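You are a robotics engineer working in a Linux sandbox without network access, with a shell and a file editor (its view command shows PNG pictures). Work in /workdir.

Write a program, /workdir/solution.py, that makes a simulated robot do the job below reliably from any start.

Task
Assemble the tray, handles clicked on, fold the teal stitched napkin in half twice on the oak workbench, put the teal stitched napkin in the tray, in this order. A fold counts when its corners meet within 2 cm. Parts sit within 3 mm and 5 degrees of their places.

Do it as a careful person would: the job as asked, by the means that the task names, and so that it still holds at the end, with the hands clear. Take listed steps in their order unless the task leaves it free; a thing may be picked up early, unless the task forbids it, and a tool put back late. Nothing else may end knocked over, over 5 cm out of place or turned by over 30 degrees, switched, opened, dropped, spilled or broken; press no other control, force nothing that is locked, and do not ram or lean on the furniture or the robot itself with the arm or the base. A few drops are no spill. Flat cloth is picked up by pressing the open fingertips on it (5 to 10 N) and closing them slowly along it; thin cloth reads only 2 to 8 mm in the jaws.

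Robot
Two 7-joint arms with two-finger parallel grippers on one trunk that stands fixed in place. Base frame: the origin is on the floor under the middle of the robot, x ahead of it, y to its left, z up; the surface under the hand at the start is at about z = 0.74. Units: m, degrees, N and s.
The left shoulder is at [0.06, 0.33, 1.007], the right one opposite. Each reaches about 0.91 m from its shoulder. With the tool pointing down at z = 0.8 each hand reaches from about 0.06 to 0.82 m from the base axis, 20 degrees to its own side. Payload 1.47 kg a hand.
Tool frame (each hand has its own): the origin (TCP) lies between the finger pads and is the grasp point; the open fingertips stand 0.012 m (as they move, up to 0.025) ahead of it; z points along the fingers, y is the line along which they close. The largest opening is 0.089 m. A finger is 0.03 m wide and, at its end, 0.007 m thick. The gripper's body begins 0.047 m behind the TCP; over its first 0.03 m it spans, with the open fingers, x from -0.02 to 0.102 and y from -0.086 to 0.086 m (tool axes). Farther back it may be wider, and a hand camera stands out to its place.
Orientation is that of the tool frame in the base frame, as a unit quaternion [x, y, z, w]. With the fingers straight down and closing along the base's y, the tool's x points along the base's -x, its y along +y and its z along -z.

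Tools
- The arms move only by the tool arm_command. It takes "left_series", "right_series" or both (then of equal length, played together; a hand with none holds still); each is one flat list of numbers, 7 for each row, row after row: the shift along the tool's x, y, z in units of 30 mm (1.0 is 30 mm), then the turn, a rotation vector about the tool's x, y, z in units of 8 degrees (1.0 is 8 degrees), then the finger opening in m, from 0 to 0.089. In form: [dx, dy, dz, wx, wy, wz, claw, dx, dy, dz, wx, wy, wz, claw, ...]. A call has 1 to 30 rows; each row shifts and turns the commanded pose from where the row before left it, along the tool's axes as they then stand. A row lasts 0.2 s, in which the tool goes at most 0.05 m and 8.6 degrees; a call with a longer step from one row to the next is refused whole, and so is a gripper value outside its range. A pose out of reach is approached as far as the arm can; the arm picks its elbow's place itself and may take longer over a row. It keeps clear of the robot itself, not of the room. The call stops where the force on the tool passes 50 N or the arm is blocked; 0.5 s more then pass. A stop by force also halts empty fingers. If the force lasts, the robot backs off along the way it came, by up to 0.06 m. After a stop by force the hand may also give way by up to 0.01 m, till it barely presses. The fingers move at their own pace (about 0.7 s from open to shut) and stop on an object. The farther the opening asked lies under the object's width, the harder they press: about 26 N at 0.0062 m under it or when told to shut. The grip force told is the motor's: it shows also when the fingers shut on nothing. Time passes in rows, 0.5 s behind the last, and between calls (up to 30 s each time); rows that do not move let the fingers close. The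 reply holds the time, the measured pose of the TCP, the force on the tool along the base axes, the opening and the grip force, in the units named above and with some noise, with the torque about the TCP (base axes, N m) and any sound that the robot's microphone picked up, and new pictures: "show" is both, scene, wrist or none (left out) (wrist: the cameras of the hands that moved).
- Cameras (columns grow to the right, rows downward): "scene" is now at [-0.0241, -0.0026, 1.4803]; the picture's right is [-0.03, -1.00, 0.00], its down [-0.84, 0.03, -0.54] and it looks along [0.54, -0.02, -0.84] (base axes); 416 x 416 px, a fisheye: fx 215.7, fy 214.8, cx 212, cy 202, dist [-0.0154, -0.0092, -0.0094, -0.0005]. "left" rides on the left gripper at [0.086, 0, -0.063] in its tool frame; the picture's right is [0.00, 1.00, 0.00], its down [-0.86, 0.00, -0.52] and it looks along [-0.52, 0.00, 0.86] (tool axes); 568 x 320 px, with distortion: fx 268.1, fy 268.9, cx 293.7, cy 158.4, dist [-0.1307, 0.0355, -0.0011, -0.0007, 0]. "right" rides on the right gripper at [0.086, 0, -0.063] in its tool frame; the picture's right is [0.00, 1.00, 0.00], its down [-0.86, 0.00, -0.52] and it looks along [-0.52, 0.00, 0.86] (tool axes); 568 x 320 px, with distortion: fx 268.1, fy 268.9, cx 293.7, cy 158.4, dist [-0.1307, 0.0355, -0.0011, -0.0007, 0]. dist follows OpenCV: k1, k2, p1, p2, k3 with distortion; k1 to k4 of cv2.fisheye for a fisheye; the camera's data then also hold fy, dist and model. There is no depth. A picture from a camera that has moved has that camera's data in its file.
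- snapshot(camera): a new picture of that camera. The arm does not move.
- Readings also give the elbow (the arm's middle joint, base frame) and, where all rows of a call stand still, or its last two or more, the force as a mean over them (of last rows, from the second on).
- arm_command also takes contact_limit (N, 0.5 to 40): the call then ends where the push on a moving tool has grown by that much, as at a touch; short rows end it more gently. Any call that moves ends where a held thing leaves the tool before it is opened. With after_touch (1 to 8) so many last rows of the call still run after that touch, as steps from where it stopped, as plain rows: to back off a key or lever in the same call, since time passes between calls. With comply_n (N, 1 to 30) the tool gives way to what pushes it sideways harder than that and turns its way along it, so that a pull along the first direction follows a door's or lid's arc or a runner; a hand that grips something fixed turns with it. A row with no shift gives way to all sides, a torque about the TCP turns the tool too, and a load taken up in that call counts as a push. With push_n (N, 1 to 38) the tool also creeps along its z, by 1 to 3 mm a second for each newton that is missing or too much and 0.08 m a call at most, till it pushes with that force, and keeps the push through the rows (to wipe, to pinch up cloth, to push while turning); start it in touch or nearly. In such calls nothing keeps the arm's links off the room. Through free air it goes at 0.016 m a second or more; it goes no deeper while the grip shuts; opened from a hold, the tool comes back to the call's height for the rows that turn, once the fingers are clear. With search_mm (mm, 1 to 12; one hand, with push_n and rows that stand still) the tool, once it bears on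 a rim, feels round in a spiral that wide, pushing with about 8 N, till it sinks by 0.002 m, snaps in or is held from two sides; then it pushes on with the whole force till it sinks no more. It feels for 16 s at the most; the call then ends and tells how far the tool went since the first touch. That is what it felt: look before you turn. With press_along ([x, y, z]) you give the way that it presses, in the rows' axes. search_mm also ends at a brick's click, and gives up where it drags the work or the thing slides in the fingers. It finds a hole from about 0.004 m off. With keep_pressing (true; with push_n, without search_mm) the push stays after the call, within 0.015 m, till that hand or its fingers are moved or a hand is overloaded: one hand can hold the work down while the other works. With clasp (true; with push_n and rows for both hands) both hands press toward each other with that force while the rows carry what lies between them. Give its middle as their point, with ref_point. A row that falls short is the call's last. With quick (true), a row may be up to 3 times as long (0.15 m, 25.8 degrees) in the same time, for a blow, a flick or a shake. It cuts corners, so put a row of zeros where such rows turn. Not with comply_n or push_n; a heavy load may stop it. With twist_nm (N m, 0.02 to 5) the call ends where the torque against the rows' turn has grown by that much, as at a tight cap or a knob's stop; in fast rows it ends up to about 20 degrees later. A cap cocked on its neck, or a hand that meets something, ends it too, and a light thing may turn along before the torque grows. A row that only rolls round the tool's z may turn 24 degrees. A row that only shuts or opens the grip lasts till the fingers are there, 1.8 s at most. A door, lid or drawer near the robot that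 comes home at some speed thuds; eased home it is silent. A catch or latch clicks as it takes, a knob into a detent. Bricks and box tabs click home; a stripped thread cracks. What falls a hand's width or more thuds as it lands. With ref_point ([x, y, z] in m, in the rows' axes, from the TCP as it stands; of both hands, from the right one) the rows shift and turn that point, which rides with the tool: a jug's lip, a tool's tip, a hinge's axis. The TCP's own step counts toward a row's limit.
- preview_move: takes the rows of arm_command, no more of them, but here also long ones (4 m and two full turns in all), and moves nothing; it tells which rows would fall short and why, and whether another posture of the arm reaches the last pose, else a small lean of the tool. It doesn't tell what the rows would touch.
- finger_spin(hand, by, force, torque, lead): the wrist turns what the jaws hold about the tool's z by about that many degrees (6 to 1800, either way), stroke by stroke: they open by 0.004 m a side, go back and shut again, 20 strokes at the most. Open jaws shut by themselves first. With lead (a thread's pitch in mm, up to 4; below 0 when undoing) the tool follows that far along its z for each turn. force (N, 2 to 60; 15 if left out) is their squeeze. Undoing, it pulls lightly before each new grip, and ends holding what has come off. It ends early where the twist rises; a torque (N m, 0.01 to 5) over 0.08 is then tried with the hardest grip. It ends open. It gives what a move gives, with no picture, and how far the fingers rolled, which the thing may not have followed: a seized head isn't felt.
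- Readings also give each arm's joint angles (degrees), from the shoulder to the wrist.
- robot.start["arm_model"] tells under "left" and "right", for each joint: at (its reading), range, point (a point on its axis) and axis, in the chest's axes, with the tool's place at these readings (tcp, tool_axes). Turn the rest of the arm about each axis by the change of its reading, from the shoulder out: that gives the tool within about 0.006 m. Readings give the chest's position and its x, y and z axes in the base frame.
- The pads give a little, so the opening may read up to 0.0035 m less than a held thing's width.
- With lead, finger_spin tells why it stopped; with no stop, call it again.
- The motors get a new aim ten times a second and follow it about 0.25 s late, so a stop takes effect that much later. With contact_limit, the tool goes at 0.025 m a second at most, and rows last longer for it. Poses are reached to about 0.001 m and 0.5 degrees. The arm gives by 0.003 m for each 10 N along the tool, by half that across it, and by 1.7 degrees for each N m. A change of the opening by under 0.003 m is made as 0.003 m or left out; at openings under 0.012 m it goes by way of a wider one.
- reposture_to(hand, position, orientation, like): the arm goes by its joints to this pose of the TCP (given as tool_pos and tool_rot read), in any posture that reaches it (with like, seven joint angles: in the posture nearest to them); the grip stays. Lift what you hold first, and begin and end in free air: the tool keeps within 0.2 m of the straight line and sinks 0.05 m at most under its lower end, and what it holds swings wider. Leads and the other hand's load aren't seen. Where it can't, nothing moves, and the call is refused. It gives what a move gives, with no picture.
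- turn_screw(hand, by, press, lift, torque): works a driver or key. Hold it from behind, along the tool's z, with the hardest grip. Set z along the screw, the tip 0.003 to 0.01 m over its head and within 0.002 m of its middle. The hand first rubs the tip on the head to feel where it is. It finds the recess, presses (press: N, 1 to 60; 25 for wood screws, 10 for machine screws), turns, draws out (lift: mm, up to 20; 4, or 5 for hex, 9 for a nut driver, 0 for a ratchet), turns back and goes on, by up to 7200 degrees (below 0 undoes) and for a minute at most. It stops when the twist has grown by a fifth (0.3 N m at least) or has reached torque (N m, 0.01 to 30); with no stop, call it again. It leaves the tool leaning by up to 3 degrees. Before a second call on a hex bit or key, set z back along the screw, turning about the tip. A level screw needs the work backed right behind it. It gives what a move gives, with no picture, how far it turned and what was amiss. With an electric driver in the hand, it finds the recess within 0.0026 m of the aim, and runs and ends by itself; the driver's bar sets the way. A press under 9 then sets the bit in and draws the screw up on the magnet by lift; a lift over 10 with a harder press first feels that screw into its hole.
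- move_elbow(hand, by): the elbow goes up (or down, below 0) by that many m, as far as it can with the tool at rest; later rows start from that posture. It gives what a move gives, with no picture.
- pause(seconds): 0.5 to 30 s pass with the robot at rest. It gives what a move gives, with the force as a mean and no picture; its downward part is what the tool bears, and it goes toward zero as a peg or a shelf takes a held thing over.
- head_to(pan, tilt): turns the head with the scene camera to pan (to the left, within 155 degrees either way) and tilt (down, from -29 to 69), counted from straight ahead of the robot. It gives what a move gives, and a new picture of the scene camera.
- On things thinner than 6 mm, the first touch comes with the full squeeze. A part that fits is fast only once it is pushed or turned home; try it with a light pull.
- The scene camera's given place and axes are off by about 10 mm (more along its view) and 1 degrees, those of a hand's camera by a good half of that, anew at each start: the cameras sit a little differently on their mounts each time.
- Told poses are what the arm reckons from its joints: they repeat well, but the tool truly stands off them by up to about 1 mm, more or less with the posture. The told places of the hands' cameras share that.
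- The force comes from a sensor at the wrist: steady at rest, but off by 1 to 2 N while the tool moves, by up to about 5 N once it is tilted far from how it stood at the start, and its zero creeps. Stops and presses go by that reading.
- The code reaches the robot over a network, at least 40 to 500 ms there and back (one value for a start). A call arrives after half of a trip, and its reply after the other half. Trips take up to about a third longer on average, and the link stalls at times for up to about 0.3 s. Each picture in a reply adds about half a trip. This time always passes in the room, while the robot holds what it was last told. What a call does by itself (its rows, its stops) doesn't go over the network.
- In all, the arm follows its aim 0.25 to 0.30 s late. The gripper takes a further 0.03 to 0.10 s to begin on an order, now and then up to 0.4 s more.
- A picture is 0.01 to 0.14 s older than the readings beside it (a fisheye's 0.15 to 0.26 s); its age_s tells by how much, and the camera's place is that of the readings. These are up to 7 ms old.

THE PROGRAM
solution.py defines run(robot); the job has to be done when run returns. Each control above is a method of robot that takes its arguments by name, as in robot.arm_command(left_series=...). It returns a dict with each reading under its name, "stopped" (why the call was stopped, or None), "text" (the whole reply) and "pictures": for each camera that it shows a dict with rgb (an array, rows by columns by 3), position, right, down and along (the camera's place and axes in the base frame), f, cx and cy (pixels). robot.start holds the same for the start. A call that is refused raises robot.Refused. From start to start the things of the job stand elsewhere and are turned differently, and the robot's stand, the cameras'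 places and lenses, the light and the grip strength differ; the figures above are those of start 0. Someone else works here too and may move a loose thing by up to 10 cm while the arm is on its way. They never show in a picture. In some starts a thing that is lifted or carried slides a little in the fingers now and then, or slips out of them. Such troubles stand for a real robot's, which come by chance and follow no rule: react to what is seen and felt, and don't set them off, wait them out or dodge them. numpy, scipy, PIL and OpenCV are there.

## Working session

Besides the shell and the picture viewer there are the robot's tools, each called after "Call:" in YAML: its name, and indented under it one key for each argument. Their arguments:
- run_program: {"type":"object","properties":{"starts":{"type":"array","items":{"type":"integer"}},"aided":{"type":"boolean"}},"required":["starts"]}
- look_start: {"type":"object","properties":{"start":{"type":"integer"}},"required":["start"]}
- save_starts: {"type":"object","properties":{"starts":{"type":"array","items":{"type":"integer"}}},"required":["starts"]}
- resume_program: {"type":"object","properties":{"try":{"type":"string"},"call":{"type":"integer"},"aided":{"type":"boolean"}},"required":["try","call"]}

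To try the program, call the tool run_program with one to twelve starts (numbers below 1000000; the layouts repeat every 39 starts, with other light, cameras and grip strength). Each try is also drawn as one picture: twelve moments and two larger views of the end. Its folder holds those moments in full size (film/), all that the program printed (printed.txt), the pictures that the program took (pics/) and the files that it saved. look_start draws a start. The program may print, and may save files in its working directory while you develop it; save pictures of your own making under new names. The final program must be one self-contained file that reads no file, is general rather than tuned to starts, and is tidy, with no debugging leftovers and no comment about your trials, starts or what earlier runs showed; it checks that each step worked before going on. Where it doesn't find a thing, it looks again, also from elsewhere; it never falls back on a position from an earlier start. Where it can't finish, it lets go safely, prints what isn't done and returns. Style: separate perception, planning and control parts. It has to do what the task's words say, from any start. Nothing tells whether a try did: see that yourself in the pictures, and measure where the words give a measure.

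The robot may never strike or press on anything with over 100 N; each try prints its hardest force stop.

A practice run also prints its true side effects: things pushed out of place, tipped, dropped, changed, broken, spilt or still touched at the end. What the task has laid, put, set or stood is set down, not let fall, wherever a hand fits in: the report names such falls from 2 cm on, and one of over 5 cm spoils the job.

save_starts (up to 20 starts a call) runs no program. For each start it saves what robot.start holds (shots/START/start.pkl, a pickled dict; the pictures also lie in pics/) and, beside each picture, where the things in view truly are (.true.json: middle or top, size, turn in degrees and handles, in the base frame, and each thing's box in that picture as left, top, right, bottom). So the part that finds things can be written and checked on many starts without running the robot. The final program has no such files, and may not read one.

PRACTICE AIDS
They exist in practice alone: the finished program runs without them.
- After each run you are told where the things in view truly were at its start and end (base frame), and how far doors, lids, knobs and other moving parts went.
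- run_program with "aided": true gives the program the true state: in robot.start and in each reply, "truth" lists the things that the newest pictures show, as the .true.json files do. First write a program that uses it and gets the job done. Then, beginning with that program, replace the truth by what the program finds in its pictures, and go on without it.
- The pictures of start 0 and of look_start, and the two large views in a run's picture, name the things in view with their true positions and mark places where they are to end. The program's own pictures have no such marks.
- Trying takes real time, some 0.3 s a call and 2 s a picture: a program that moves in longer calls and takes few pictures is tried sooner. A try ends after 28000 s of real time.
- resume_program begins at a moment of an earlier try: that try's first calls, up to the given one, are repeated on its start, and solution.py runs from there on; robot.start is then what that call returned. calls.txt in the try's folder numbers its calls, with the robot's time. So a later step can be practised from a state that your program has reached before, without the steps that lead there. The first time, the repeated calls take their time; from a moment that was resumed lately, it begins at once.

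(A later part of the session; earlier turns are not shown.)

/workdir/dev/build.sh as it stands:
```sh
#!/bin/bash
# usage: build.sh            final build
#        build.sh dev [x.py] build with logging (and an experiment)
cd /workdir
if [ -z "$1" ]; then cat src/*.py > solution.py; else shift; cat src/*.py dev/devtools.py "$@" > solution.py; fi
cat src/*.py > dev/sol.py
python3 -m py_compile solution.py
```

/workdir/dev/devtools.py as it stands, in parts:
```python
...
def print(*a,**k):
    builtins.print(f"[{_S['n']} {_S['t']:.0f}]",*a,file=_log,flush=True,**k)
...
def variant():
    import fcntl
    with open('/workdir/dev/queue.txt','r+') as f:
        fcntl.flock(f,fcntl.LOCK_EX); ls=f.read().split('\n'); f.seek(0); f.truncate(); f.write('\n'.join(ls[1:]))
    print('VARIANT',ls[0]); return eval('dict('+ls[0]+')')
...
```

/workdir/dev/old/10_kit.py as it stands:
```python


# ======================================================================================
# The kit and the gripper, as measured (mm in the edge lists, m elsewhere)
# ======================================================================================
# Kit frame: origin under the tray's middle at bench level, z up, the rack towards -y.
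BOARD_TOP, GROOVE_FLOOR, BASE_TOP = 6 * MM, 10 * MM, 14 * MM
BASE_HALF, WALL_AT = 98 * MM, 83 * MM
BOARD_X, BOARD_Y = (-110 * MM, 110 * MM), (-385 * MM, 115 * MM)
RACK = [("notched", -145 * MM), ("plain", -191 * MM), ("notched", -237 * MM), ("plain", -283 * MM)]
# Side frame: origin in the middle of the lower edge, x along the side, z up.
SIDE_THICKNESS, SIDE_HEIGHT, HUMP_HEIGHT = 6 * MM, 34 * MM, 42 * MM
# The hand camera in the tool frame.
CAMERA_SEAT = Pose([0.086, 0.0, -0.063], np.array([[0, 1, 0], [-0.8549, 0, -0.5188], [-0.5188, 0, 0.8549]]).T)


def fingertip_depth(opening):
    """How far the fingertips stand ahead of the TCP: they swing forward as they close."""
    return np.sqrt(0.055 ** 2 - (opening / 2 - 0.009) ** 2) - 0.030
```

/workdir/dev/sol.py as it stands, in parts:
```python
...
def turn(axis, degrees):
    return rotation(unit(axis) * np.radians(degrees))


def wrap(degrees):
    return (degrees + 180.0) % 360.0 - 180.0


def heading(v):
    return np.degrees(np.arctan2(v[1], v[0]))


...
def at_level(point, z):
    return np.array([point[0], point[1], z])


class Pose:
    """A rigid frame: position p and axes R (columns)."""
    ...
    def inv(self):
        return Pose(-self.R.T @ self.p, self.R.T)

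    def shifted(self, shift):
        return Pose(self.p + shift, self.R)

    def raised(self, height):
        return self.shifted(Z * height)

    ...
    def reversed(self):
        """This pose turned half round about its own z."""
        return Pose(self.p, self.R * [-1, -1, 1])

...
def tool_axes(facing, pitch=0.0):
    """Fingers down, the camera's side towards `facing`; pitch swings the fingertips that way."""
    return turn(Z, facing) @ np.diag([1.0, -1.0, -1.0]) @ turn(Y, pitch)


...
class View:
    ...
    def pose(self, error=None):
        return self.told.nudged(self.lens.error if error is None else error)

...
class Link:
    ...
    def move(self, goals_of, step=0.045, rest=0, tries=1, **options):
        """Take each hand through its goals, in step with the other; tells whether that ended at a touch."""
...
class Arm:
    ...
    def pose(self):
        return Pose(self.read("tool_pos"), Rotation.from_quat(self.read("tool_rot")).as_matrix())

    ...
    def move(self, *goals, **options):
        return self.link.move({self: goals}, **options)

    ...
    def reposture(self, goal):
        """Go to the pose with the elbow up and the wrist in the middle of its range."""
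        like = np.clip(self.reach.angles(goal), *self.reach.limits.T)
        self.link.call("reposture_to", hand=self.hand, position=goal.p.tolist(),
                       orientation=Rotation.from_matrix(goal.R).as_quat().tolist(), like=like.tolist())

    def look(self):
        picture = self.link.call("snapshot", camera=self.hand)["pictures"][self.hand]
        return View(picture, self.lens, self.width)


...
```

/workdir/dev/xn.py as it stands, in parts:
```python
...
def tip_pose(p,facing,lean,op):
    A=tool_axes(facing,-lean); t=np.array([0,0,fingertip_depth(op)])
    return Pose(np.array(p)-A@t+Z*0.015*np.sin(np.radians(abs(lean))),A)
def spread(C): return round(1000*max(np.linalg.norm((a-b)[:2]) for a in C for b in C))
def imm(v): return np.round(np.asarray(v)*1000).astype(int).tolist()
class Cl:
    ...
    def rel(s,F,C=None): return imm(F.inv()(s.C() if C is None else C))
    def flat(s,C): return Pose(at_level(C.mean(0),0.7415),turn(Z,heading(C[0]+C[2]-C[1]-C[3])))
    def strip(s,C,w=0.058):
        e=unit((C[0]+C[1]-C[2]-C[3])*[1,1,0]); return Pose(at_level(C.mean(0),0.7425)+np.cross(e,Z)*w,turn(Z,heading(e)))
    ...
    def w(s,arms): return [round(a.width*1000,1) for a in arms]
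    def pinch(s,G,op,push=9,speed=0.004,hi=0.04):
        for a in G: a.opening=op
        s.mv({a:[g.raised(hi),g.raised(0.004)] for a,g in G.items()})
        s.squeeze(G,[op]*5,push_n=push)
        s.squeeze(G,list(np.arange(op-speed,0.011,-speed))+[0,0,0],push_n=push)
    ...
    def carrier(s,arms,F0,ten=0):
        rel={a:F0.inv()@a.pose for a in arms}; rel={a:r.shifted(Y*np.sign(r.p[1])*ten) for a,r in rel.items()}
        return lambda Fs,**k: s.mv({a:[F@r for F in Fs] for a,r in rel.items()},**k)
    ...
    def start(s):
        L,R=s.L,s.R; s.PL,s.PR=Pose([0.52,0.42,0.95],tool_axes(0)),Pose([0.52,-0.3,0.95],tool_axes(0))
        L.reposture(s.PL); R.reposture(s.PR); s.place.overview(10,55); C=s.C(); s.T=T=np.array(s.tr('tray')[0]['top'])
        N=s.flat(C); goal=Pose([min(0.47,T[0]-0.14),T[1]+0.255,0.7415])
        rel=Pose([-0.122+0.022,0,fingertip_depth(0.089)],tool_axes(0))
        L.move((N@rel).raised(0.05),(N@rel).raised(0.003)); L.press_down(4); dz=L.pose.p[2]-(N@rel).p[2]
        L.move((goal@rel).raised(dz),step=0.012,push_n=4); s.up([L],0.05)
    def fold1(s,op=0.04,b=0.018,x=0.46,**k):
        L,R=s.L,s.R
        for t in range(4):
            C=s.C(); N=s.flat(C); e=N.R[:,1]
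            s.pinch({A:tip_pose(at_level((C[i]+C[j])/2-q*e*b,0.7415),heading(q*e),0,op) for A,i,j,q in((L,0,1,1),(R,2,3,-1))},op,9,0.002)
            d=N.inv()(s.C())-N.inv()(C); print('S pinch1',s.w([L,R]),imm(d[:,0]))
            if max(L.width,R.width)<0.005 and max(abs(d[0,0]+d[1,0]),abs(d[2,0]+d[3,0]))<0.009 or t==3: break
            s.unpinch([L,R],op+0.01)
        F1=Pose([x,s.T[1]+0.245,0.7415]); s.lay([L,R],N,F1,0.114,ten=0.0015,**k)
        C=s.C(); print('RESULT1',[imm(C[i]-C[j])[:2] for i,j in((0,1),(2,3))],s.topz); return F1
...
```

Call:
run_program:
  starts: [11,12,13,22,33,4,0,2]
  aided: true

```text
start 11: the program ran to its end; ended at 70 s after 34 calls; force stops 0; side effects: nt napkin is still touched; picture: runs/040_start11/film.png
truly, at the start (base frame, m): notched tray side middle [0.638, -0.12, 0.767], turned 0.0 degrees; plain tray side middle [0.638, -0.166, 0.763], turned 0.0 degrees; notched tray side middle [0.638, -0.212, 0.767], turned 0.0 degrees; plain tray side middle [0.638, -0.258, 0.763], turned 0.0 degrees; brass handle middle [0.76, -0.385, 0.744], turned 28.0 degrees; brass handle middle [0.546, -0.341, 0.75], turned -95.0 degrees; teal stitched napkin middle [0.658, 0.313, 0.741], its own corners [[0.801, 0.205, 0.741], [0.768, 0.447, 0.742], [0.523, 0.416, 0.741], [0.556, 0.175, 0.743]], 100% lying open; oak workbench top [0.648, -0.29, 0.74], turned -90.0 degrees; tray top [0.638, 0.025, 0.754], turned -90.0 degrees; napkin tray middle [0.638, 0.025, 0.75], turned -90.0 degrees
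truly, at the end (base frame, m): notched tray side middle [0.638, -0.12, 0.767], turned 0.0 degrees; plain tray side middle [0.638, -0.166, 0.763], turned 0.0 degrees; notched tray side middle [0.638, -0.212, 0.767], turned 0.0 degrees; plain tray side middle [0.638, -0.258, 0.763], turned 0.0 degrees; brass handle middle [0.546, -0.341, 0.75], turned -95.0 degrees; teal stitched napkin middle [0.41, 0.277, 0.767], its own corners [[0.35, 0.2, 0.741], [0.336, 0.328, 0.741], [0.335, 0.327, 0.742], [0.349, 0.209, 0.743]], 33% lying open; oak workbench top [0.648, -0.29, 0.74], turned -90.0 degrees; napkin tray middle [0.638, 0.025, 0.75], turned -90.0 degrees; tray parts board middle [0.638, -0.11, 0.751], turned -90.0 degrees

start 12: the program ran to its end; ended at 74 s after 34 calls; force stops 0; side effects: nt napkin is still touched; picture: runs/040_start12/film.png
truly, at the start (base frame, m): notched tray side middle [0.688, -0.27, 0.767], turned 0.0 degrees; plain tray side middle [0.688, -0.316, 0.763], turned 0.0 degrees; notched tray side middle [0.688, -0.362, 0.767], turned 0.0 degrees; plain tray side middle [0.688, -0.408, 0.763], turned 0.0 degrees; brass handle middle [0.745, -0.5, 0.75], turned -105.0 degrees; brass handle middle [0.567, -0.49, 0.748], turned 24.0 degrees; teal stitched napkin middle [0.642, 0.208, 0.741], its own corners [[0.715, 0.045, 0.741], [0.803, 0.273, 0.742], [0.574, 0.364, 0.741], [0.486, 0.137, 0.743]], 100% lying open; oak workbench top [0.698, -0.44, 0.74], turned -90.0 degrees; tray top [0.688, -0.125, 0.754], turned -90.0 degrees
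truly, at the end (base frame, m): notched tray side middle [0.688, -0.27, 0.767], turned 0.0 degrees; plain tray side middle [0.688, -0.316, 0.763], turned 0.0 degrees; notched tray side middle [0.688, -0.362, 0.767], turned 0.0 degrees; plain tray side middle [0.688, -0.408, 0.763], turned 0.0 degrees; brass handle middle [0.567, -0.49, 0.748], turned 24.0 degrees; teal stitched napkin middle [0.412, 0.126, 0.773], its own corners [[0.342, 0.076, 0.741], [0.347, 0.183, 0.741], [0.339, 0.162, 0.741], [0.345, 0.077, 0.742]], 31% lying open; oak workbench top [0.698, -0.44, 0.74], turned -90.0 degrees; napkin tray middle [0.688, -0.125, 0.75], turned -90.0 degrees; tray parts board middle [0.688, -0.26, 0.751], turned -90.0 degrees

start 13: the program ran to its end; ended at 68 s after 34 calls; force stops 0; side effects: nt napkin is still touched; picture: runs/040_start13/film.png
truly, at the start (base frame, m): notched tray side middle [0.588, -0.22, 0.767], turned 0.0 degrees; plain tray side middle [0.588, -0.266, 0.763], turned 0.0 degrees; notched tray side middle [0.588, -0.312, 0.767], turned 0.0 degrees; plain tray side middle [0.588, -0.358, 0.763], turned 0.0 degrees; brass handle middle [0.758, -0.283, 0.744], turned -58.0 degrees; brass handle middle [0.502, -0.395, 0.75], turned -167.0 degrees; teal stitched napkin middle [0.577, 0.235, 0.741], its own corners [[0.739, 0.159, 0.741], [0.658, 0.389, 0.742], [0.424, 0.31, 0.741], [0.505, 0.079, 0.743]], 100% lying open; oak workbench top [0.598, -0.39, 0.74], turned -90.0 degrees; tray top [0.588, -0.075, 0.754], turned -90.0 degrees; napkin tray middle [0.588, -0.075, 0.75], turned -90.0 degrees
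truly, at the end (base frame, m): notched tray side middle [0.588, -0.22, 0.767], turned 0.0 degrees; plain tray side middle [0.588, -0.266, 0.763], turned 0.0 degrees; notched tray side middle [0.588, -0.312, 0.767], turned 0.0 degrees; plain tray side middle [0.588, -0.358, 0.763], turned 0.0 degrees; brass handle middle [0.502, -0.395, 0.75], turned -167.0 degrees; teal stitched napkin middle [0.414, 0.172, 0.775], its own corners [[0.355, 0.12, 0.741], [0.357, 0.22, 0.741], [0.338, 0.209, 0.741], [0.344, 0.134, 0.741]], 28% lying open; oak workbench top [0.598, -0.39, 0.74], turned -90.0 degrees; tray top [0.588, -0.075, 0.754], turned -90.0 degrees; napkin tray middle [0.588, -0.075, 0.75], turned -90.0 degrees; tray parts board middle [0.588, -0.21, 0.751], turned -90.0 degrees

start 22: the program ran to its end; ended at 78 s after 34 calls; force stops 0; side effects: nt napkin is still touched; picture: runs/040_start22/film.png
truly, at the start (base frame, m): notched tray side middle [0.588, -0.32, 0.767], turned 0.0 degrees; plain tray side middle [0.588, -0.366, 0.763], turned 0.0 degrees; notched tray side middle [0.588, -0.412, 0.767], turned 0.0 degrees; plain tray side middle [0.588, -0.458, 0.763], turned 0.0 degrees; brass handle middle [0.666, -0.487, 0.75], turned -1.0 degrees; brass handle middle [0.491, -0.508, 0.75], turned -82.0 degrees; teal stitched napkin middle [0.551, 0.112, 0.741], its own corners [[0.685, -0.008, 0.741], [0.673, 0.236, 0.742], [0.426, 0.227, 0.741], [0.438, -0.017, 0.743]], 100% lying open; oak workbench top [0.598, -0.49, 0.74], turned -90.0 degrees; tray top [0.588, -0.175, 0.754], turned -90.0 degrees; napkin tray middle [0.588, -0.175, 0.75], turned -90.0 degrees; tray parts board middle [0.588, -0.31, 0.751],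 turned -90.0 degrees
truly, at the end (base frame, m): notched tray side middle [0.588, -0.32, 0.767], turned 0.0 degrees; plain tray side middle [0.588, -0.366, 0.763], turned 0.0 degrees; notched tray side middle [0.588, -0.412, 0.767], turned 0.0 degrees; plain tray side middle [0.588, -0.458, 0.763], turned 0.0 degrees; brass handle middle [0.491, -0.508, 0.75], turned -82.0 degrees; teal stitched napkin middle [0.411, 0.072, 0.769], its own corners [[0.344, 0.011, 0.741], [0.358, 0.137, 0.741], [0.343, 0.127, 0.741], [0.345, 0.008, 0.743]], 31% lying open; oak workbench top [0.598, -0.49, 0.74], turned -90.0 degrees; tray top [0.588, -0.175, 0.754], turned -90.0 degrees; napkin tray middle [0.588, -0.175, 0.75], turned -90.0 degrees; tray parts board middle [0.588, -0.31, 0.751], turned -90.0 degrees

start 33: the program ran to its end; ended at 103 s after 39 calls; force stops 0; side effects: nt napkin is still touched; picture: runs/040_start33/film.png
truly, at the start (base frame, m): notched tray side middle [0.638, -0.17, 0.767], turned 0.0 degrees; plain tray side middle [0.638, -0.216, 0.763], turned 0.0 degrees; notched tray side middle [0.638, -0.262, 0.767], turned 0.0 degrees; plain tray side middle [0.638, -0.308, 0.763], turned 0.0 degrees; brass handle middle [0.688, -0.238, 0.764], turned -4.0 degrees; brass handle middle [0.568, -0.393, 0.75], turned -41.0 degrees; teal stitched napkin middle [0.648, 0.294, 0.741], its own corners [[0.814, 0.229, 0.741], [0.718, 0.453, 0.742], [0.49, 0.358, 0.741], [0.586, 0.134, 0.743]], 100% lying open; oak workbench top [0.648, -0.34, 0.74], turned -90.0 degrees; tray top [0.638, -0.025, 0.754], turned -90.0 degrees; tray parts board middle [0.638, -0.16, 0.751], turned -90.0 degrees; napkin tray middle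 [0.638, -0.025, 0.75], turned -90.0 degrees
truly, at the end (base frame, m): notched tray side middle [0.638, -0.17, 0.767], turned 0.0 degrees; plain tray side middle [0.638, -0.216, 0.763], turned 0.0 degrees; notched tray side middle [0.638, -0.262, 0.767], turned 0.0 degrees; plain tray side middle [0.638, -0.308, 0.763], turned 0.0 degrees; brass handle middle [0.568, -0.393, 0.75], turned -41.0 degrees; teal stitched napkin middle [0.416, 0.223, 0.775], its own corners [[0.347, 0.175, 0.741], [0.352, 0.261, 0.74], [0.348, 0.257, 0.741], [0.344, 0.181, 0.743]], 27% lying open; oak workbench top [0.648, -0.34, 0.74], turned -90.0 degrees; napkin tray middle [0.638, -0.025, 0.75], turned -90.0 degrees; tray parts board middle [0.638, -0.16, 0.751], turned -90.0 degrees

start 4: the program ran to its end; ended at 80 s after 34 calls; force stops 0; side effects: nt napkin is still touched; picture: runs/040_start4/film.png
truly, at the start (base frame, m): notched tray side middle [0.588, -0.17, 0.767], turned 0.0 degrees; plain tray side middle [0.588, -0.216, 0.763], turned 0.0 degrees; notched tray side middle [0.588, -0.262, 0.767], turned 0.0 degrees; plain tray side middle [0.588, -0.308, 0.763], turned 0.0 degrees; brass handle middle [0.62, -0.43, 0.747], turned 50.0 degrees; brass handle middle [0.529, -0.4, 0.75], turned -177.0 degrees; teal stitched napkin middle [0.567, 0.287, 0.741], its own corners [[0.732, 0.219, 0.741], [0.64, 0.445, 0.742], [0.41, 0.354, 0.741], [0.503, 0.128, 0.743]], 100% lying open; oak workbench top [0.598, -0.34, 0.74], turned -90.0 degrees; tray top [0.588, -0.025, 0.754], turned -90.0 degrees; tray parts board middle [0.588, -0.16, 0.751], turned -90.0 degrees; napkin tray middle [0.588, -0.025, 0.75], turned -90.0 degrees
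truly, at the end (base frame, m): notched tray side middle [0.588, -0.17, 0.767], turned 0.0 degrees; plain tray side middle [0.588, -0.216, 0.763], turned 0.0 degrees; notched tray side middle [0.588, -0.262, 0.767], turned 0.0 degrees; plain tray side middle [0.588, -0.308, 0.763], turned 0.0 degrees; brass handle middle [0.62, -0.43, 0.747], turned 50.0 degrees; brass handle middle [0.529, -0.4, 0.75], turned -177.0 degrees; teal stitched napkin middle [0.411, 0.224, 0.769], its own corners [[0.342, 0.169, 0.741], [0.343, 0.289, 0.741], [0.335, 0.262, 0.741], [0.346, 0.169, 0.742]], 32% lying open; oak workbench top [0.598, -0.34, 0.74], turned -90.0 degrees; napkin tray middle [0.588, -0.025, 0.75], turned -90.0 degrees; tray parts board middle [0.588, -0.16, 0.751], turned -90.0 degrees

start 0: the program ran to its end; ended at 73 s after 34 calls; force stops 0; side effects: nt napkin is still touched; picture: runs/040_start0/film.png
truly, at the start (base frame, m): notched tray side middle [0.588, -0.17, 0.767], turned 0.0 degrees; plain tray side middle [0.588, -0.216, 0.763], turned 0.0 degrees; notched tray side middle [0.588, -0.262, 0.767], turned 0.0 degrees; plain tray side middle [0.588, -0.308, 0.763], turned 0.0 degrees; brass handle middle [0.738, -0.337, 0.744], turned -130.0 degrees; brass handle middle [0.463, -0.348, 0.748], turned -152.0 degrees; teal stitched napkin middle [0.542, 0.271, 0.741], its own corners [[0.634, 0.118, 0.741], [0.694, 0.354, 0.742], [0.456, 0.418, 0.741], [0.395, 0.182, 0.743]], 100% lying open; oak workbench top [0.598, -0.34, 0.74], turned -90.0 degrees; tray top [0.588, -0.025, 0.754], turned -90.0 degrees; tray parts board middle [0.588, -0.16, 0.751], turned -90.0 degrees; napkin tray middle [0.588, -0.025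, 0.75], turned -90.0 degrees
truly, at the end (base frame, m): notched tray side middle [0.588, -0.17, 0.767], turned 0.0 degrees; plain tray side middle [0.588, -0.216, 0.763], turned 0.0 degrees; notched tray side middle [0.588, -0.262, 0.767], turned 0.0 degrees; plain tray side middle [0.588, -0.308, 0.763], turned 0.0 degrees; brass handle middle [0.463, -0.348, 0.748], turned -152.0 degrees; teal stitched napkin middle [0.411, 0.229, 0.765], its own corners [[0.343, 0.164, 0.741], [0.354, 0.312, 0.741], [0.335, 0.28, 0.741], [0.342, 0.164, 0.743]], 35% lying open; oak workbench top [0.598, -0.34, 0.74], turned -90.0 degrees; tray top [0.588, -0.025, 0.754], turned -90.0 degrees; napkin tray middle [0.588, -0.025, 0.75], turned -90.0 degrees; tray parts board middle [0.588, -0.16, 0.751], turned -90.0 degrees

start 2: the program ran to its end; ended at 86 s after 39 calls; force stops 0; side effects: nt napkin is still touched; picture: runs/040_start2/film.png
truly, at the start (base frame, m): notched tray side middle [0.638, -0.27, 0.767], turned 0.0 degrees; plain tray side middle [0.638, -0.316, 0.763], turned 0.0 degrees; notched tray side middle [0.638, -0.362, 0.767], turned 0.0 degrees; plain tray side middle [0.638, -0.408, 0.763], turned 0.0 degrees; brass handle middle [0.73, -0.445, 0.75], turned 35.0 degrees; brass handle middle [0.558, -0.462, 0.75], turned 84.0 degrees; teal stitched napkin middle [0.661, 0.178, 0.741], its own corners [[0.826, 0.109, 0.741], [0.735, 0.335, 0.742], [0.505, 0.246, 0.741], [0.596, 0.019, 0.743]], 100% lying open; oak workbench top [0.648, -0.44, 0.74], turned -90.0 degrees; tray top [0.638, -0.125, 0.754], turned -90.0 degrees; napkin tray middle [0.638, -0.125, 0.75], turned -90.0 degrees
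truly, at the end (base frame, m): notched tray side middle [0.638, -0.27, 0.767], turned 0.0 degrees; plain tray side middle [0.638, -0.316, 0.763], turned 0.0 degrees; notched tray side middle [0.638, -0.362, 0.767], turned 0.0 degrees; plain tray side middle [0.638, -0.408, 0.763], turned 0.0 degrees; brass handle middle [0.558, -0.462, 0.75], turned 84.0 degrees; teal stitched napkin middle [0.408, 0.122, 0.755], its own corners [[0.353, 0.008, 0.741], [0.351, 0.227, 0.741], [0.329, 0.184, 0.741], [0.335, 0.06, 0.743]], 45% lying open; oak workbench top [0.648, -0.44, 0.74], turned -90.0 degrees; napkin tray middle [0.638, -0.125, 0.75], turned -90.0 degrees; tray parts board middle [0.638, -0.26, 0.751], turned -90.0 degrees
```

```bash
cd /workdir; grep -HE "\] (R |RESULT|CRASH)" runs/040_start*/log.txt | cut -c10-200; python3 - <<'E'
import cv2,glob,numpy as np
ims=[cv2.imread(f) for f in sorted(glob.glob('runs/040_start*/seq.png'))]
im=np.vstack(ims); im=(255*(im/255)**0.7).astype(np.uint8); cv2.imwrite('v.png',cv2.resize(im,None,fx=1.15,fy=1.15))
E
```

```text
start0/log.txt:[16 46] RESULT1 [[11, 5], [-2, 5]] 22
start0/log.txt:[34 73] R 8 0.04 0.04 w 2.9 2.9 in [28, 50] [96, 128]
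start11/log.txt:[16 48] RESULT1 [[-1, -2], [-2, -2]] 14
start11/log.txt:[34 70] R 8 0.04 0.04 w 7.2 4.3 in [39, 46] [116, 126]
start12/log.txt:[16 47] RESULT1 [[8, 2], [0, 2]] 17
start12/log.txt:[34 74] R 8 0.06 0.04 w 6.7 6.7 in [73, 83] [137, 159]
start13/log.txt:[16 45] RESULT1 [[19, 1], [13, 0]] 21
start13/log.txt:[34 68] R 8 0.06 0.04 w 3.3 3.3 in [66, 85] [145, 169]
start2/log.txt:[21 66] RESULT1 [[3, -2], [3, -3]] 12
start2/log.txt:[39 86] R 8 0.032 0.04 w 7.1 7.1 in [30, 33] [26, 120]
start22/log.txt:[16 48] RESULT1 [[16, 4], [-1, 3]] 22
start22/log.txt:[34 77] R 8 0.04 0.04 w 2.7 2.7 in [42, 47] [118, 124]
start33/log.txt:[21 72] RESULT1 [[4, 0], [4, 0]] 13
start33/log.txt:[39 102] R 8 0.08 0.04 w 6.4 6.4 in [81, 91] [158, 168]
start4/log.txt:[16 51] RESULT1 [[3, 2], [-6, 1]] 13
start4/log.txt:[34 80] R 8 0.06 0.04 w 3.2 3.2 in [59, 70] [125, 151]
```

View /workdir/v.png

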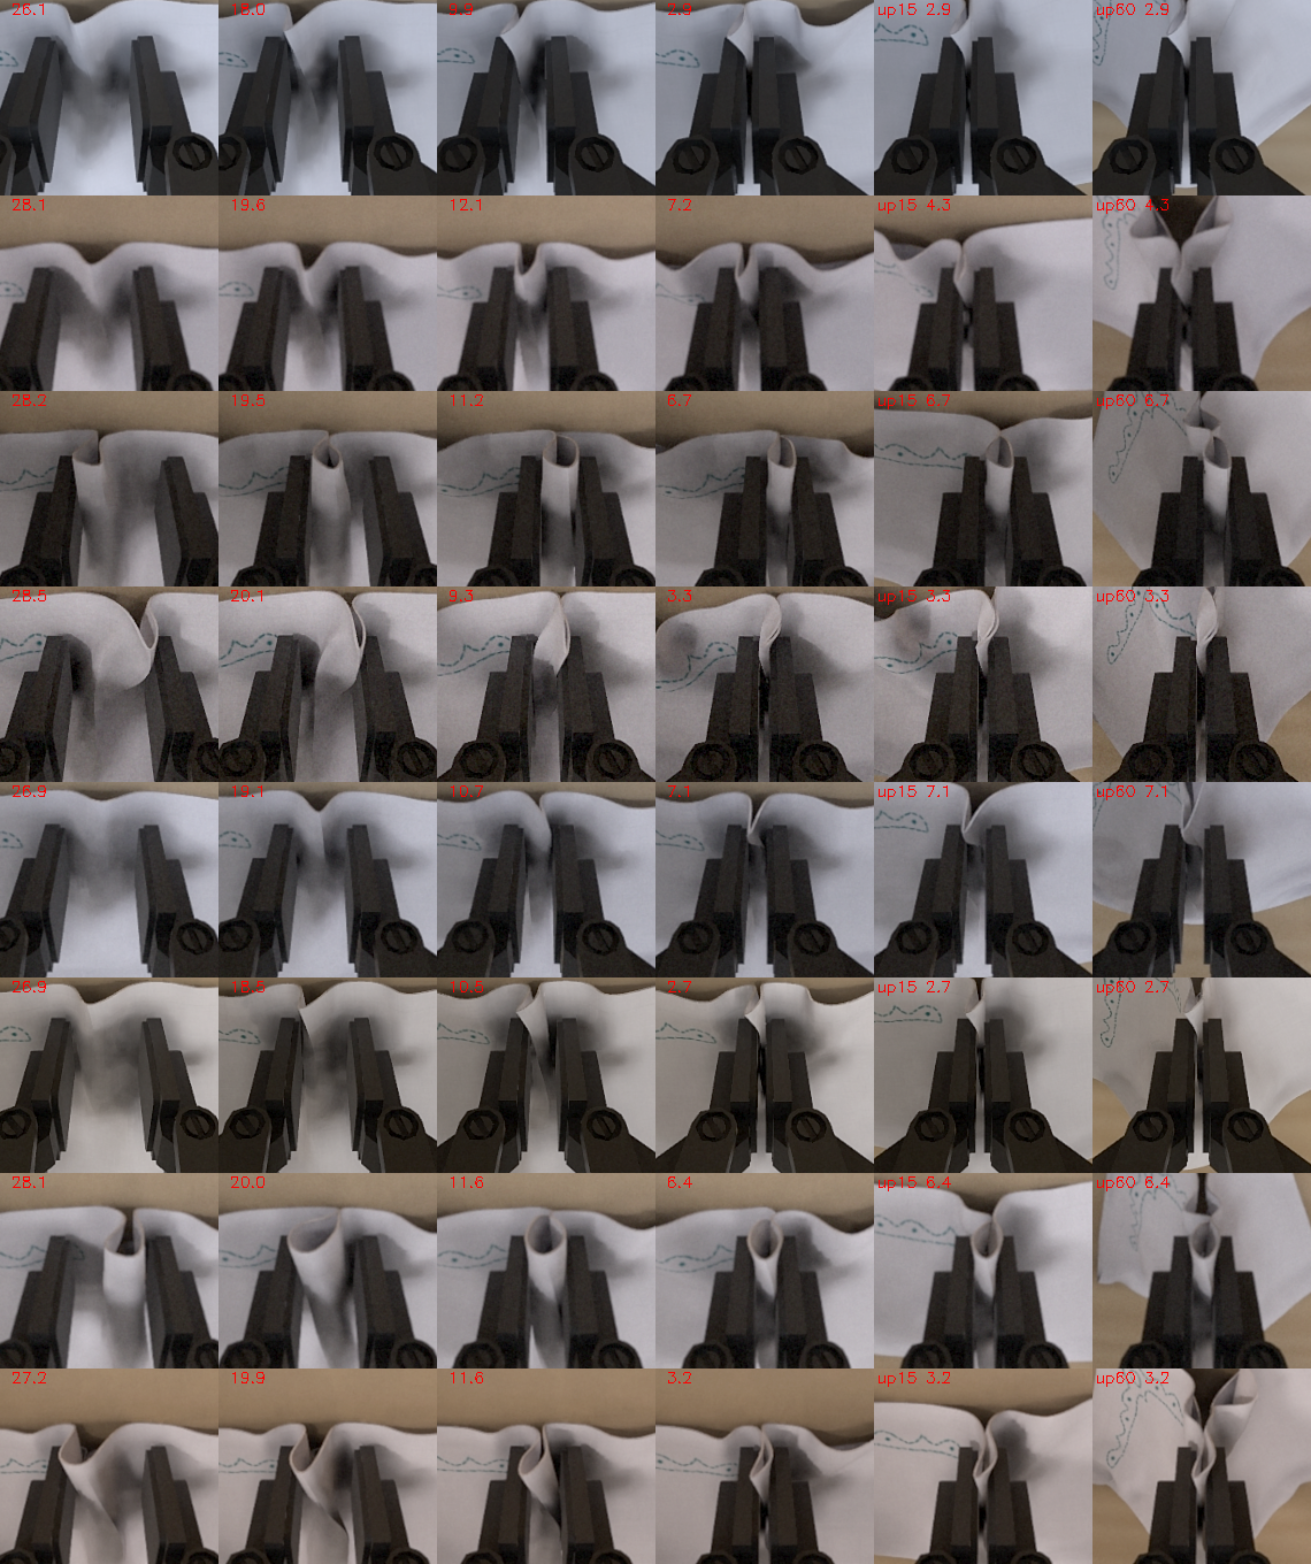

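```bash
cd /workdir; cat src/10_kit.py | sed -n 1,45p; sed -n 1,75p src/40_plan.py
```

```text
# ======================================================================================
# Models of the gripper and of the tray kit
# ======================================================================================
BENCH_LEVEL = 0.74
WIDE_OPEN = 0.089
CAMERA_SEAT = Pose([0.086, 0.0, -0.063], np.array([[0, 1, 0], [-0.8549, 0, -0.5188], [-0.5188, 0, 0.8549]]).T)


def fingertip_depth(opening):
    """How far the fingertips stand ahead of the TCP: they swing forward as they close."""
    return np.sqrt(0.055 ** 2 - (opening / 2 - 0.009) ** 2) - 0.030


def finger_boxes(tool, opening):
    tip, inner = fingertip_depth(opening) / MM, opening / 2 / MM
    steps = [(15, 7, tip, tip - 17), (15, 11.5, tip - 17, tip - 40), (17, 25, tip - 40, tip - 57), (19, 38, tip - 57, -47)]
    return [Box(tool, (-half, side * inner, front), (half, side * (inner + thickness), back))
            for half, thickness, front, back in steps for side in (-1, 1)]


def body_boxes(tool):
    return [Box(tool, (-20, -86, -47), (20, 86, -77)), Box(tool, (20, -50, -47), (106, 50, -90)),
            Box(tool, (-48, -60, -77), (55, 60, -270))]


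@functools.lru_cache(maxsize=64)
def gripper_outline(opening):
    """Points on the gripper's surface, in the tool frame."""
    return np.concatenate([box.skin(5 * MM) for box in finger_boxes(Pose(), opening)]
                          + [box.skin(20 * MM) for box in body_boxes(Pose())])


class Part:
    """A side or a handle. Its frame: the middle of its lower edge, x along it, z up."""

    SHAPES = {
        "plain side": [((-98, -3, 0), (98, 3, 34))],
        "notched side": [((-98, -3, 0), (98, 3, 34)), ((22.5, -3, 34), (46, 3, 42)), ((-46, -3, 34), (-22.5, 3, 42))],
        "handle": [((-22, -5, 0), (22, 5, 14)), ((14.5, -2.5, 14), (19.5, 2.5, 33)),
                   ((-19.5, -2.5, 14), (-14.5, 2.5, 33)), ((-17, -2.5, 30.5), (17, 2.5, 35.5))]}

    def __init__(self, kind, pose, place=None):
        self.kind, self.pose, self.place = kind, pose, place


# ======================================================================================
# Planning: what an arm can reach, where it looks from, how it grips and which way it goes
# ======================================================================================
class Reach:
    """One arm's kinematics."""

    WRIST_BACK, WRIST_OFFSET, STRETCH = 0.247, 0.076, 0.6485

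    def __init__(self, readings, hand):
        model = readings["arm_model"][hand]
        chest = Pose(readings["chest position"], np.array(readings["chest axes"]).T)
        self.points, self.axes = chest(model["point"]), unit(model["axis"]) @ chest.R.T
        self.shoulder, self.zero_angles = self.points[0], np.radians(model["at"])
        self.zero_tool = chest @ Pose(model["tcp"], np.array(model["tool_axes"]).T)
        self.limits = np.array(model["range"], float)

    def to_wrist(self, pose):
        return pose.p - self.WRIST_BACK * pose.R[:, 2] - self.shoulder

    def spare(self, pose):
        """How much farther the arm could stretch at this pose of the tool."""
        v = self.to_wrist(pose)
        along = v @ pose.R[:, 2]
        return self.STRETCH - np.hypot(along, np.sqrt(max(v @ v - along ** 2, 0.0)) - self.WRIST_OFFSET)

    def roll(self, pose):
        """The tool's turn away from facing straight out from the shoulder."""
        return wrap(self._split(pose.R)[0] - heading(self.to_wrist(pose)))

    @staticmethod
    def _split(R):
        """Axes as (facing, lean): the upright tool's heading and the turn that leans it."""
        axis = np.array([R[1, 2], -R[0, 2], 0.0])
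        lean = unit(axis) * np.arctan2(length(axis), -R[2, 2])
        return heading(rotation(lean).T @ R[:, 0]), lean

    def _forward(self, angles):
        frame, points, axes = Pose(), [], []
        for point, axis, angle in zip(self.points, self.axes, angles - self.zero_angles):
            points.append(frame(point))
            axes.append(frame.R @ axis)
            R = rotation(axis * angle)
            frame = frame @ Pose(point - R @ point, R)
        return frame @ self.zero_tool, np.array(points), np.array(axes)

    def angles(self, goal):
        """Joint angles for the pose with the elbow straight up, whatever the joints' limits."""
        angles = np.radians([heading(self.to_wrist(goal)), 20.0, 0.0, 110.0, 0.0, 50.0, -self.roll(goal)])
        for _ in range(40):
            tool, points, axes = self._forward(angles)
            error = np.r_[goal.p - tool.p, 0.3 * rotation_vector(goal.R @ tool.R.T)]
            if length(error) < 2 * MM:
                break
            jacobian = np.r_[np.cross(axes, tool.p - points).T, 0.3 * axes.T] * [1, 1, 0, 1, 1, 1, 1]
            step = jacobian.T @ np.linalg.solve(jacobian @ jacobian.T + 1e-4 * np.eye(6), error)
            angles = angles + step * min(1.0, 0.3 / max(np.abs(step).max(), 1e-9))
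        return np.degrees(angles)

    def nearly_allows(self, pose):
        return self.spare(pose) > 3 * MM and abs(self.roll(pose)) < 150

    def allows(self, pose):
        if not self.nearly_allows(pose):
            return False
        angles = self.angles(pose)
        return bool(np.all((angles > self.limits[:, 0] + 1) & (angles < self.limits[:, 1] - 1)) and abs(angles[6]) < 155)

    def between(self, a, b, step, count=1):
        """Poses from a (left out) to b; the wrist goes the way round that keeps it in range."""
        (facing, lean_a), (facing_b, lean_b) = self._split(a.R), self._split(b.R)
        swing = self.roll(b) - self.roll(a)
        swing += wrap(facing_b - facing - swing)
        angle = abs(swing) + np.degrees(length(lean_b - lean_a))
```

```bash
cd /workdir; cat > dev/xm.py <<'E'
class Cm(Cl):
    def shot(s,A,t):
        im=A.look().data['rgb'][110:300,170:420,::-1].copy(); im=(255*(im/255)**0.7).astype(np.uint8); cv2.putText(im,f'{t} {A.width*1000:.1f}',(2,12),0,0.45,(0,0,255),1); s.ims.append(im)
    def lay2(s,arms,F0,F1,L,lean=35,ze=0.008,rel=0.02,exit=20,drag=0.04,ten=0,watch=None,over=0.02):
        mv=s.carrier(arms,F0,ten); at=lambda x,h,l:F1@Pose([x,0,h],turn(Y,l)); watch=watch or (lambda t:None)
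        s0=-L-0.02-drag; st=at(s0,L+over,0); up=Z*(L+over)
        mv([F0.shifted(up)]+[Pose(F0.p+t*(st.p-F0.p)*[1,1,0]+up,turn(Z,t*wrap(st.yaw-F0.yaw))@F0.R) for t in(0.25,0.5,0.75)]+[st],step=0.02,rest=3); print('S hang',s.rel(st),s.w(arms))
        mv([at(s0+0.005,L+0.004,0),at(s0+0.035,L-0.012,0),at(s0+0.035+0.6*L,0.45*L,lean/2),at(-drag+0.01,0.025,lean),at(-0.008,0.016,lean),at(0,ze,lean)],step=0.015,rest=1); watch('laid')
        low=max(0,(rel/2+0.007)*np.sin(np.radians(lean))+0.002-ze)
        for a in arms: a.opening=rel
        mv([at(0,ze+low,lean)],rest=3); watch('open')
        e=np.radians(exit); mv([at(0.04*np.cos(e),ze+low+0.04*np.sin(e),lean)],step=0.008,rest=1); watch('out')
        mv([at(0.045,0.08,0)],step=0.03)
    def fold1(s,op=0.04,b=0.018,way=1,push=9,speed=0.002,**k):
        L,R=s.L,s.R; s.ims=[]
        C=s.C(); N=s.flat(C); e=N.R[:,1]
        s.pinch({A:tip_pose(at_level((C[i]+C[j])/2-q*e*b,0.7415),heading(q*e),0,op) for A,i,j,q in((L,0,1,1),(R,2,3,-1))},op,push,speed)
        d=N.inv()(s.C())-N.inv()(C); print('S pinch1',s.w([L,R]),imm(d[:,0])); s.shot(L,'pinch')
        F1=Pose([0.46 if way>0 else 0.35,s.T[1]+0.245,0.7415]); flip=(lambda F:F) if way>0 else Pose.reversed
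        def watch(t):
            C=s.C(); print('S  ',t,[imm((C[i]-C[j])*[1,1,1])[:2] for i,j in((0,1),(2,3))],s.topz); t=='end' or s.shot(L,t)
        s.lay2([L,R],flip(N),flip(F1),0.128-op*0.4,ten=0.0015,watch=watch,**k); watch('end')
        cv2.imwrite('seq1.png',np.hstack(s.ims))
    def fold2(s,op=0.06,off=0.035,push=8,speed=0.003,**k):
        L,R=s.L,s.R; s.ims=[]
        C=s.C(); F=s.strip(C); loc=F.inv()(C); R.move(R.pose.raised(0.03),Pose([0.45,s.T[1]-0.15,0.95],tool_axes(0)))
        if s.t['centre'][0]<C[:,0].mean(): F=s.strip(C,-0.058).reversed()
        g=tip_pose(F([0,off,0]),heading(F.R[:,1]),0,op); L.opening=op
        L.move(L.pose.raised(0.03)); L.reposture(g.raised(0.1)); s.pinch({L:g},op,push,speed); s.shot(L,'pinch'); print('S pinch2',s.w([L]),imm((F.inv()(s.C())-F.inv()(C))[:,0]))
        def watch(t):
            C=s.C(); print('S  ',t,spread(C),imm(F.inv()(C)-F.inv()(C).mean(0))  if t in('laid','end') else '',s.topz); t=='end' or s.shot(L,t)
        if F.R[1,0]<0: F=F.reversed()
        s.lay2([L],F,F@Pose([0.07,0,0]),0.124-op*0.4,watch=watch,**k); watch('end')
        cv2.imwrite('seq2.png',np.hstack(s.ims))
def experiment(robot):
    K=Cm(robot); v=variant(); K.start(); K.fold1(**v['a']); K.fold2(**v['b'])
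E
python3 - <<'E'
import itertools
L=[]
for op,way,ex in itertools.product((0.04,0.06),(1,-1),(0,50)):
    L.append(f"a=dict(op={op},way={way},exit={ex},lean={25 if way>0 else 35}),b=dict(op={0.06 if ex else 0.08},exit={ex})")
open('/workdir/dev/queue.txt','w').write('\n'.join(L)+'\n')
E
dev/build.sh dev dev/xn.py dev/xm.py
```

```text
(no output)
```

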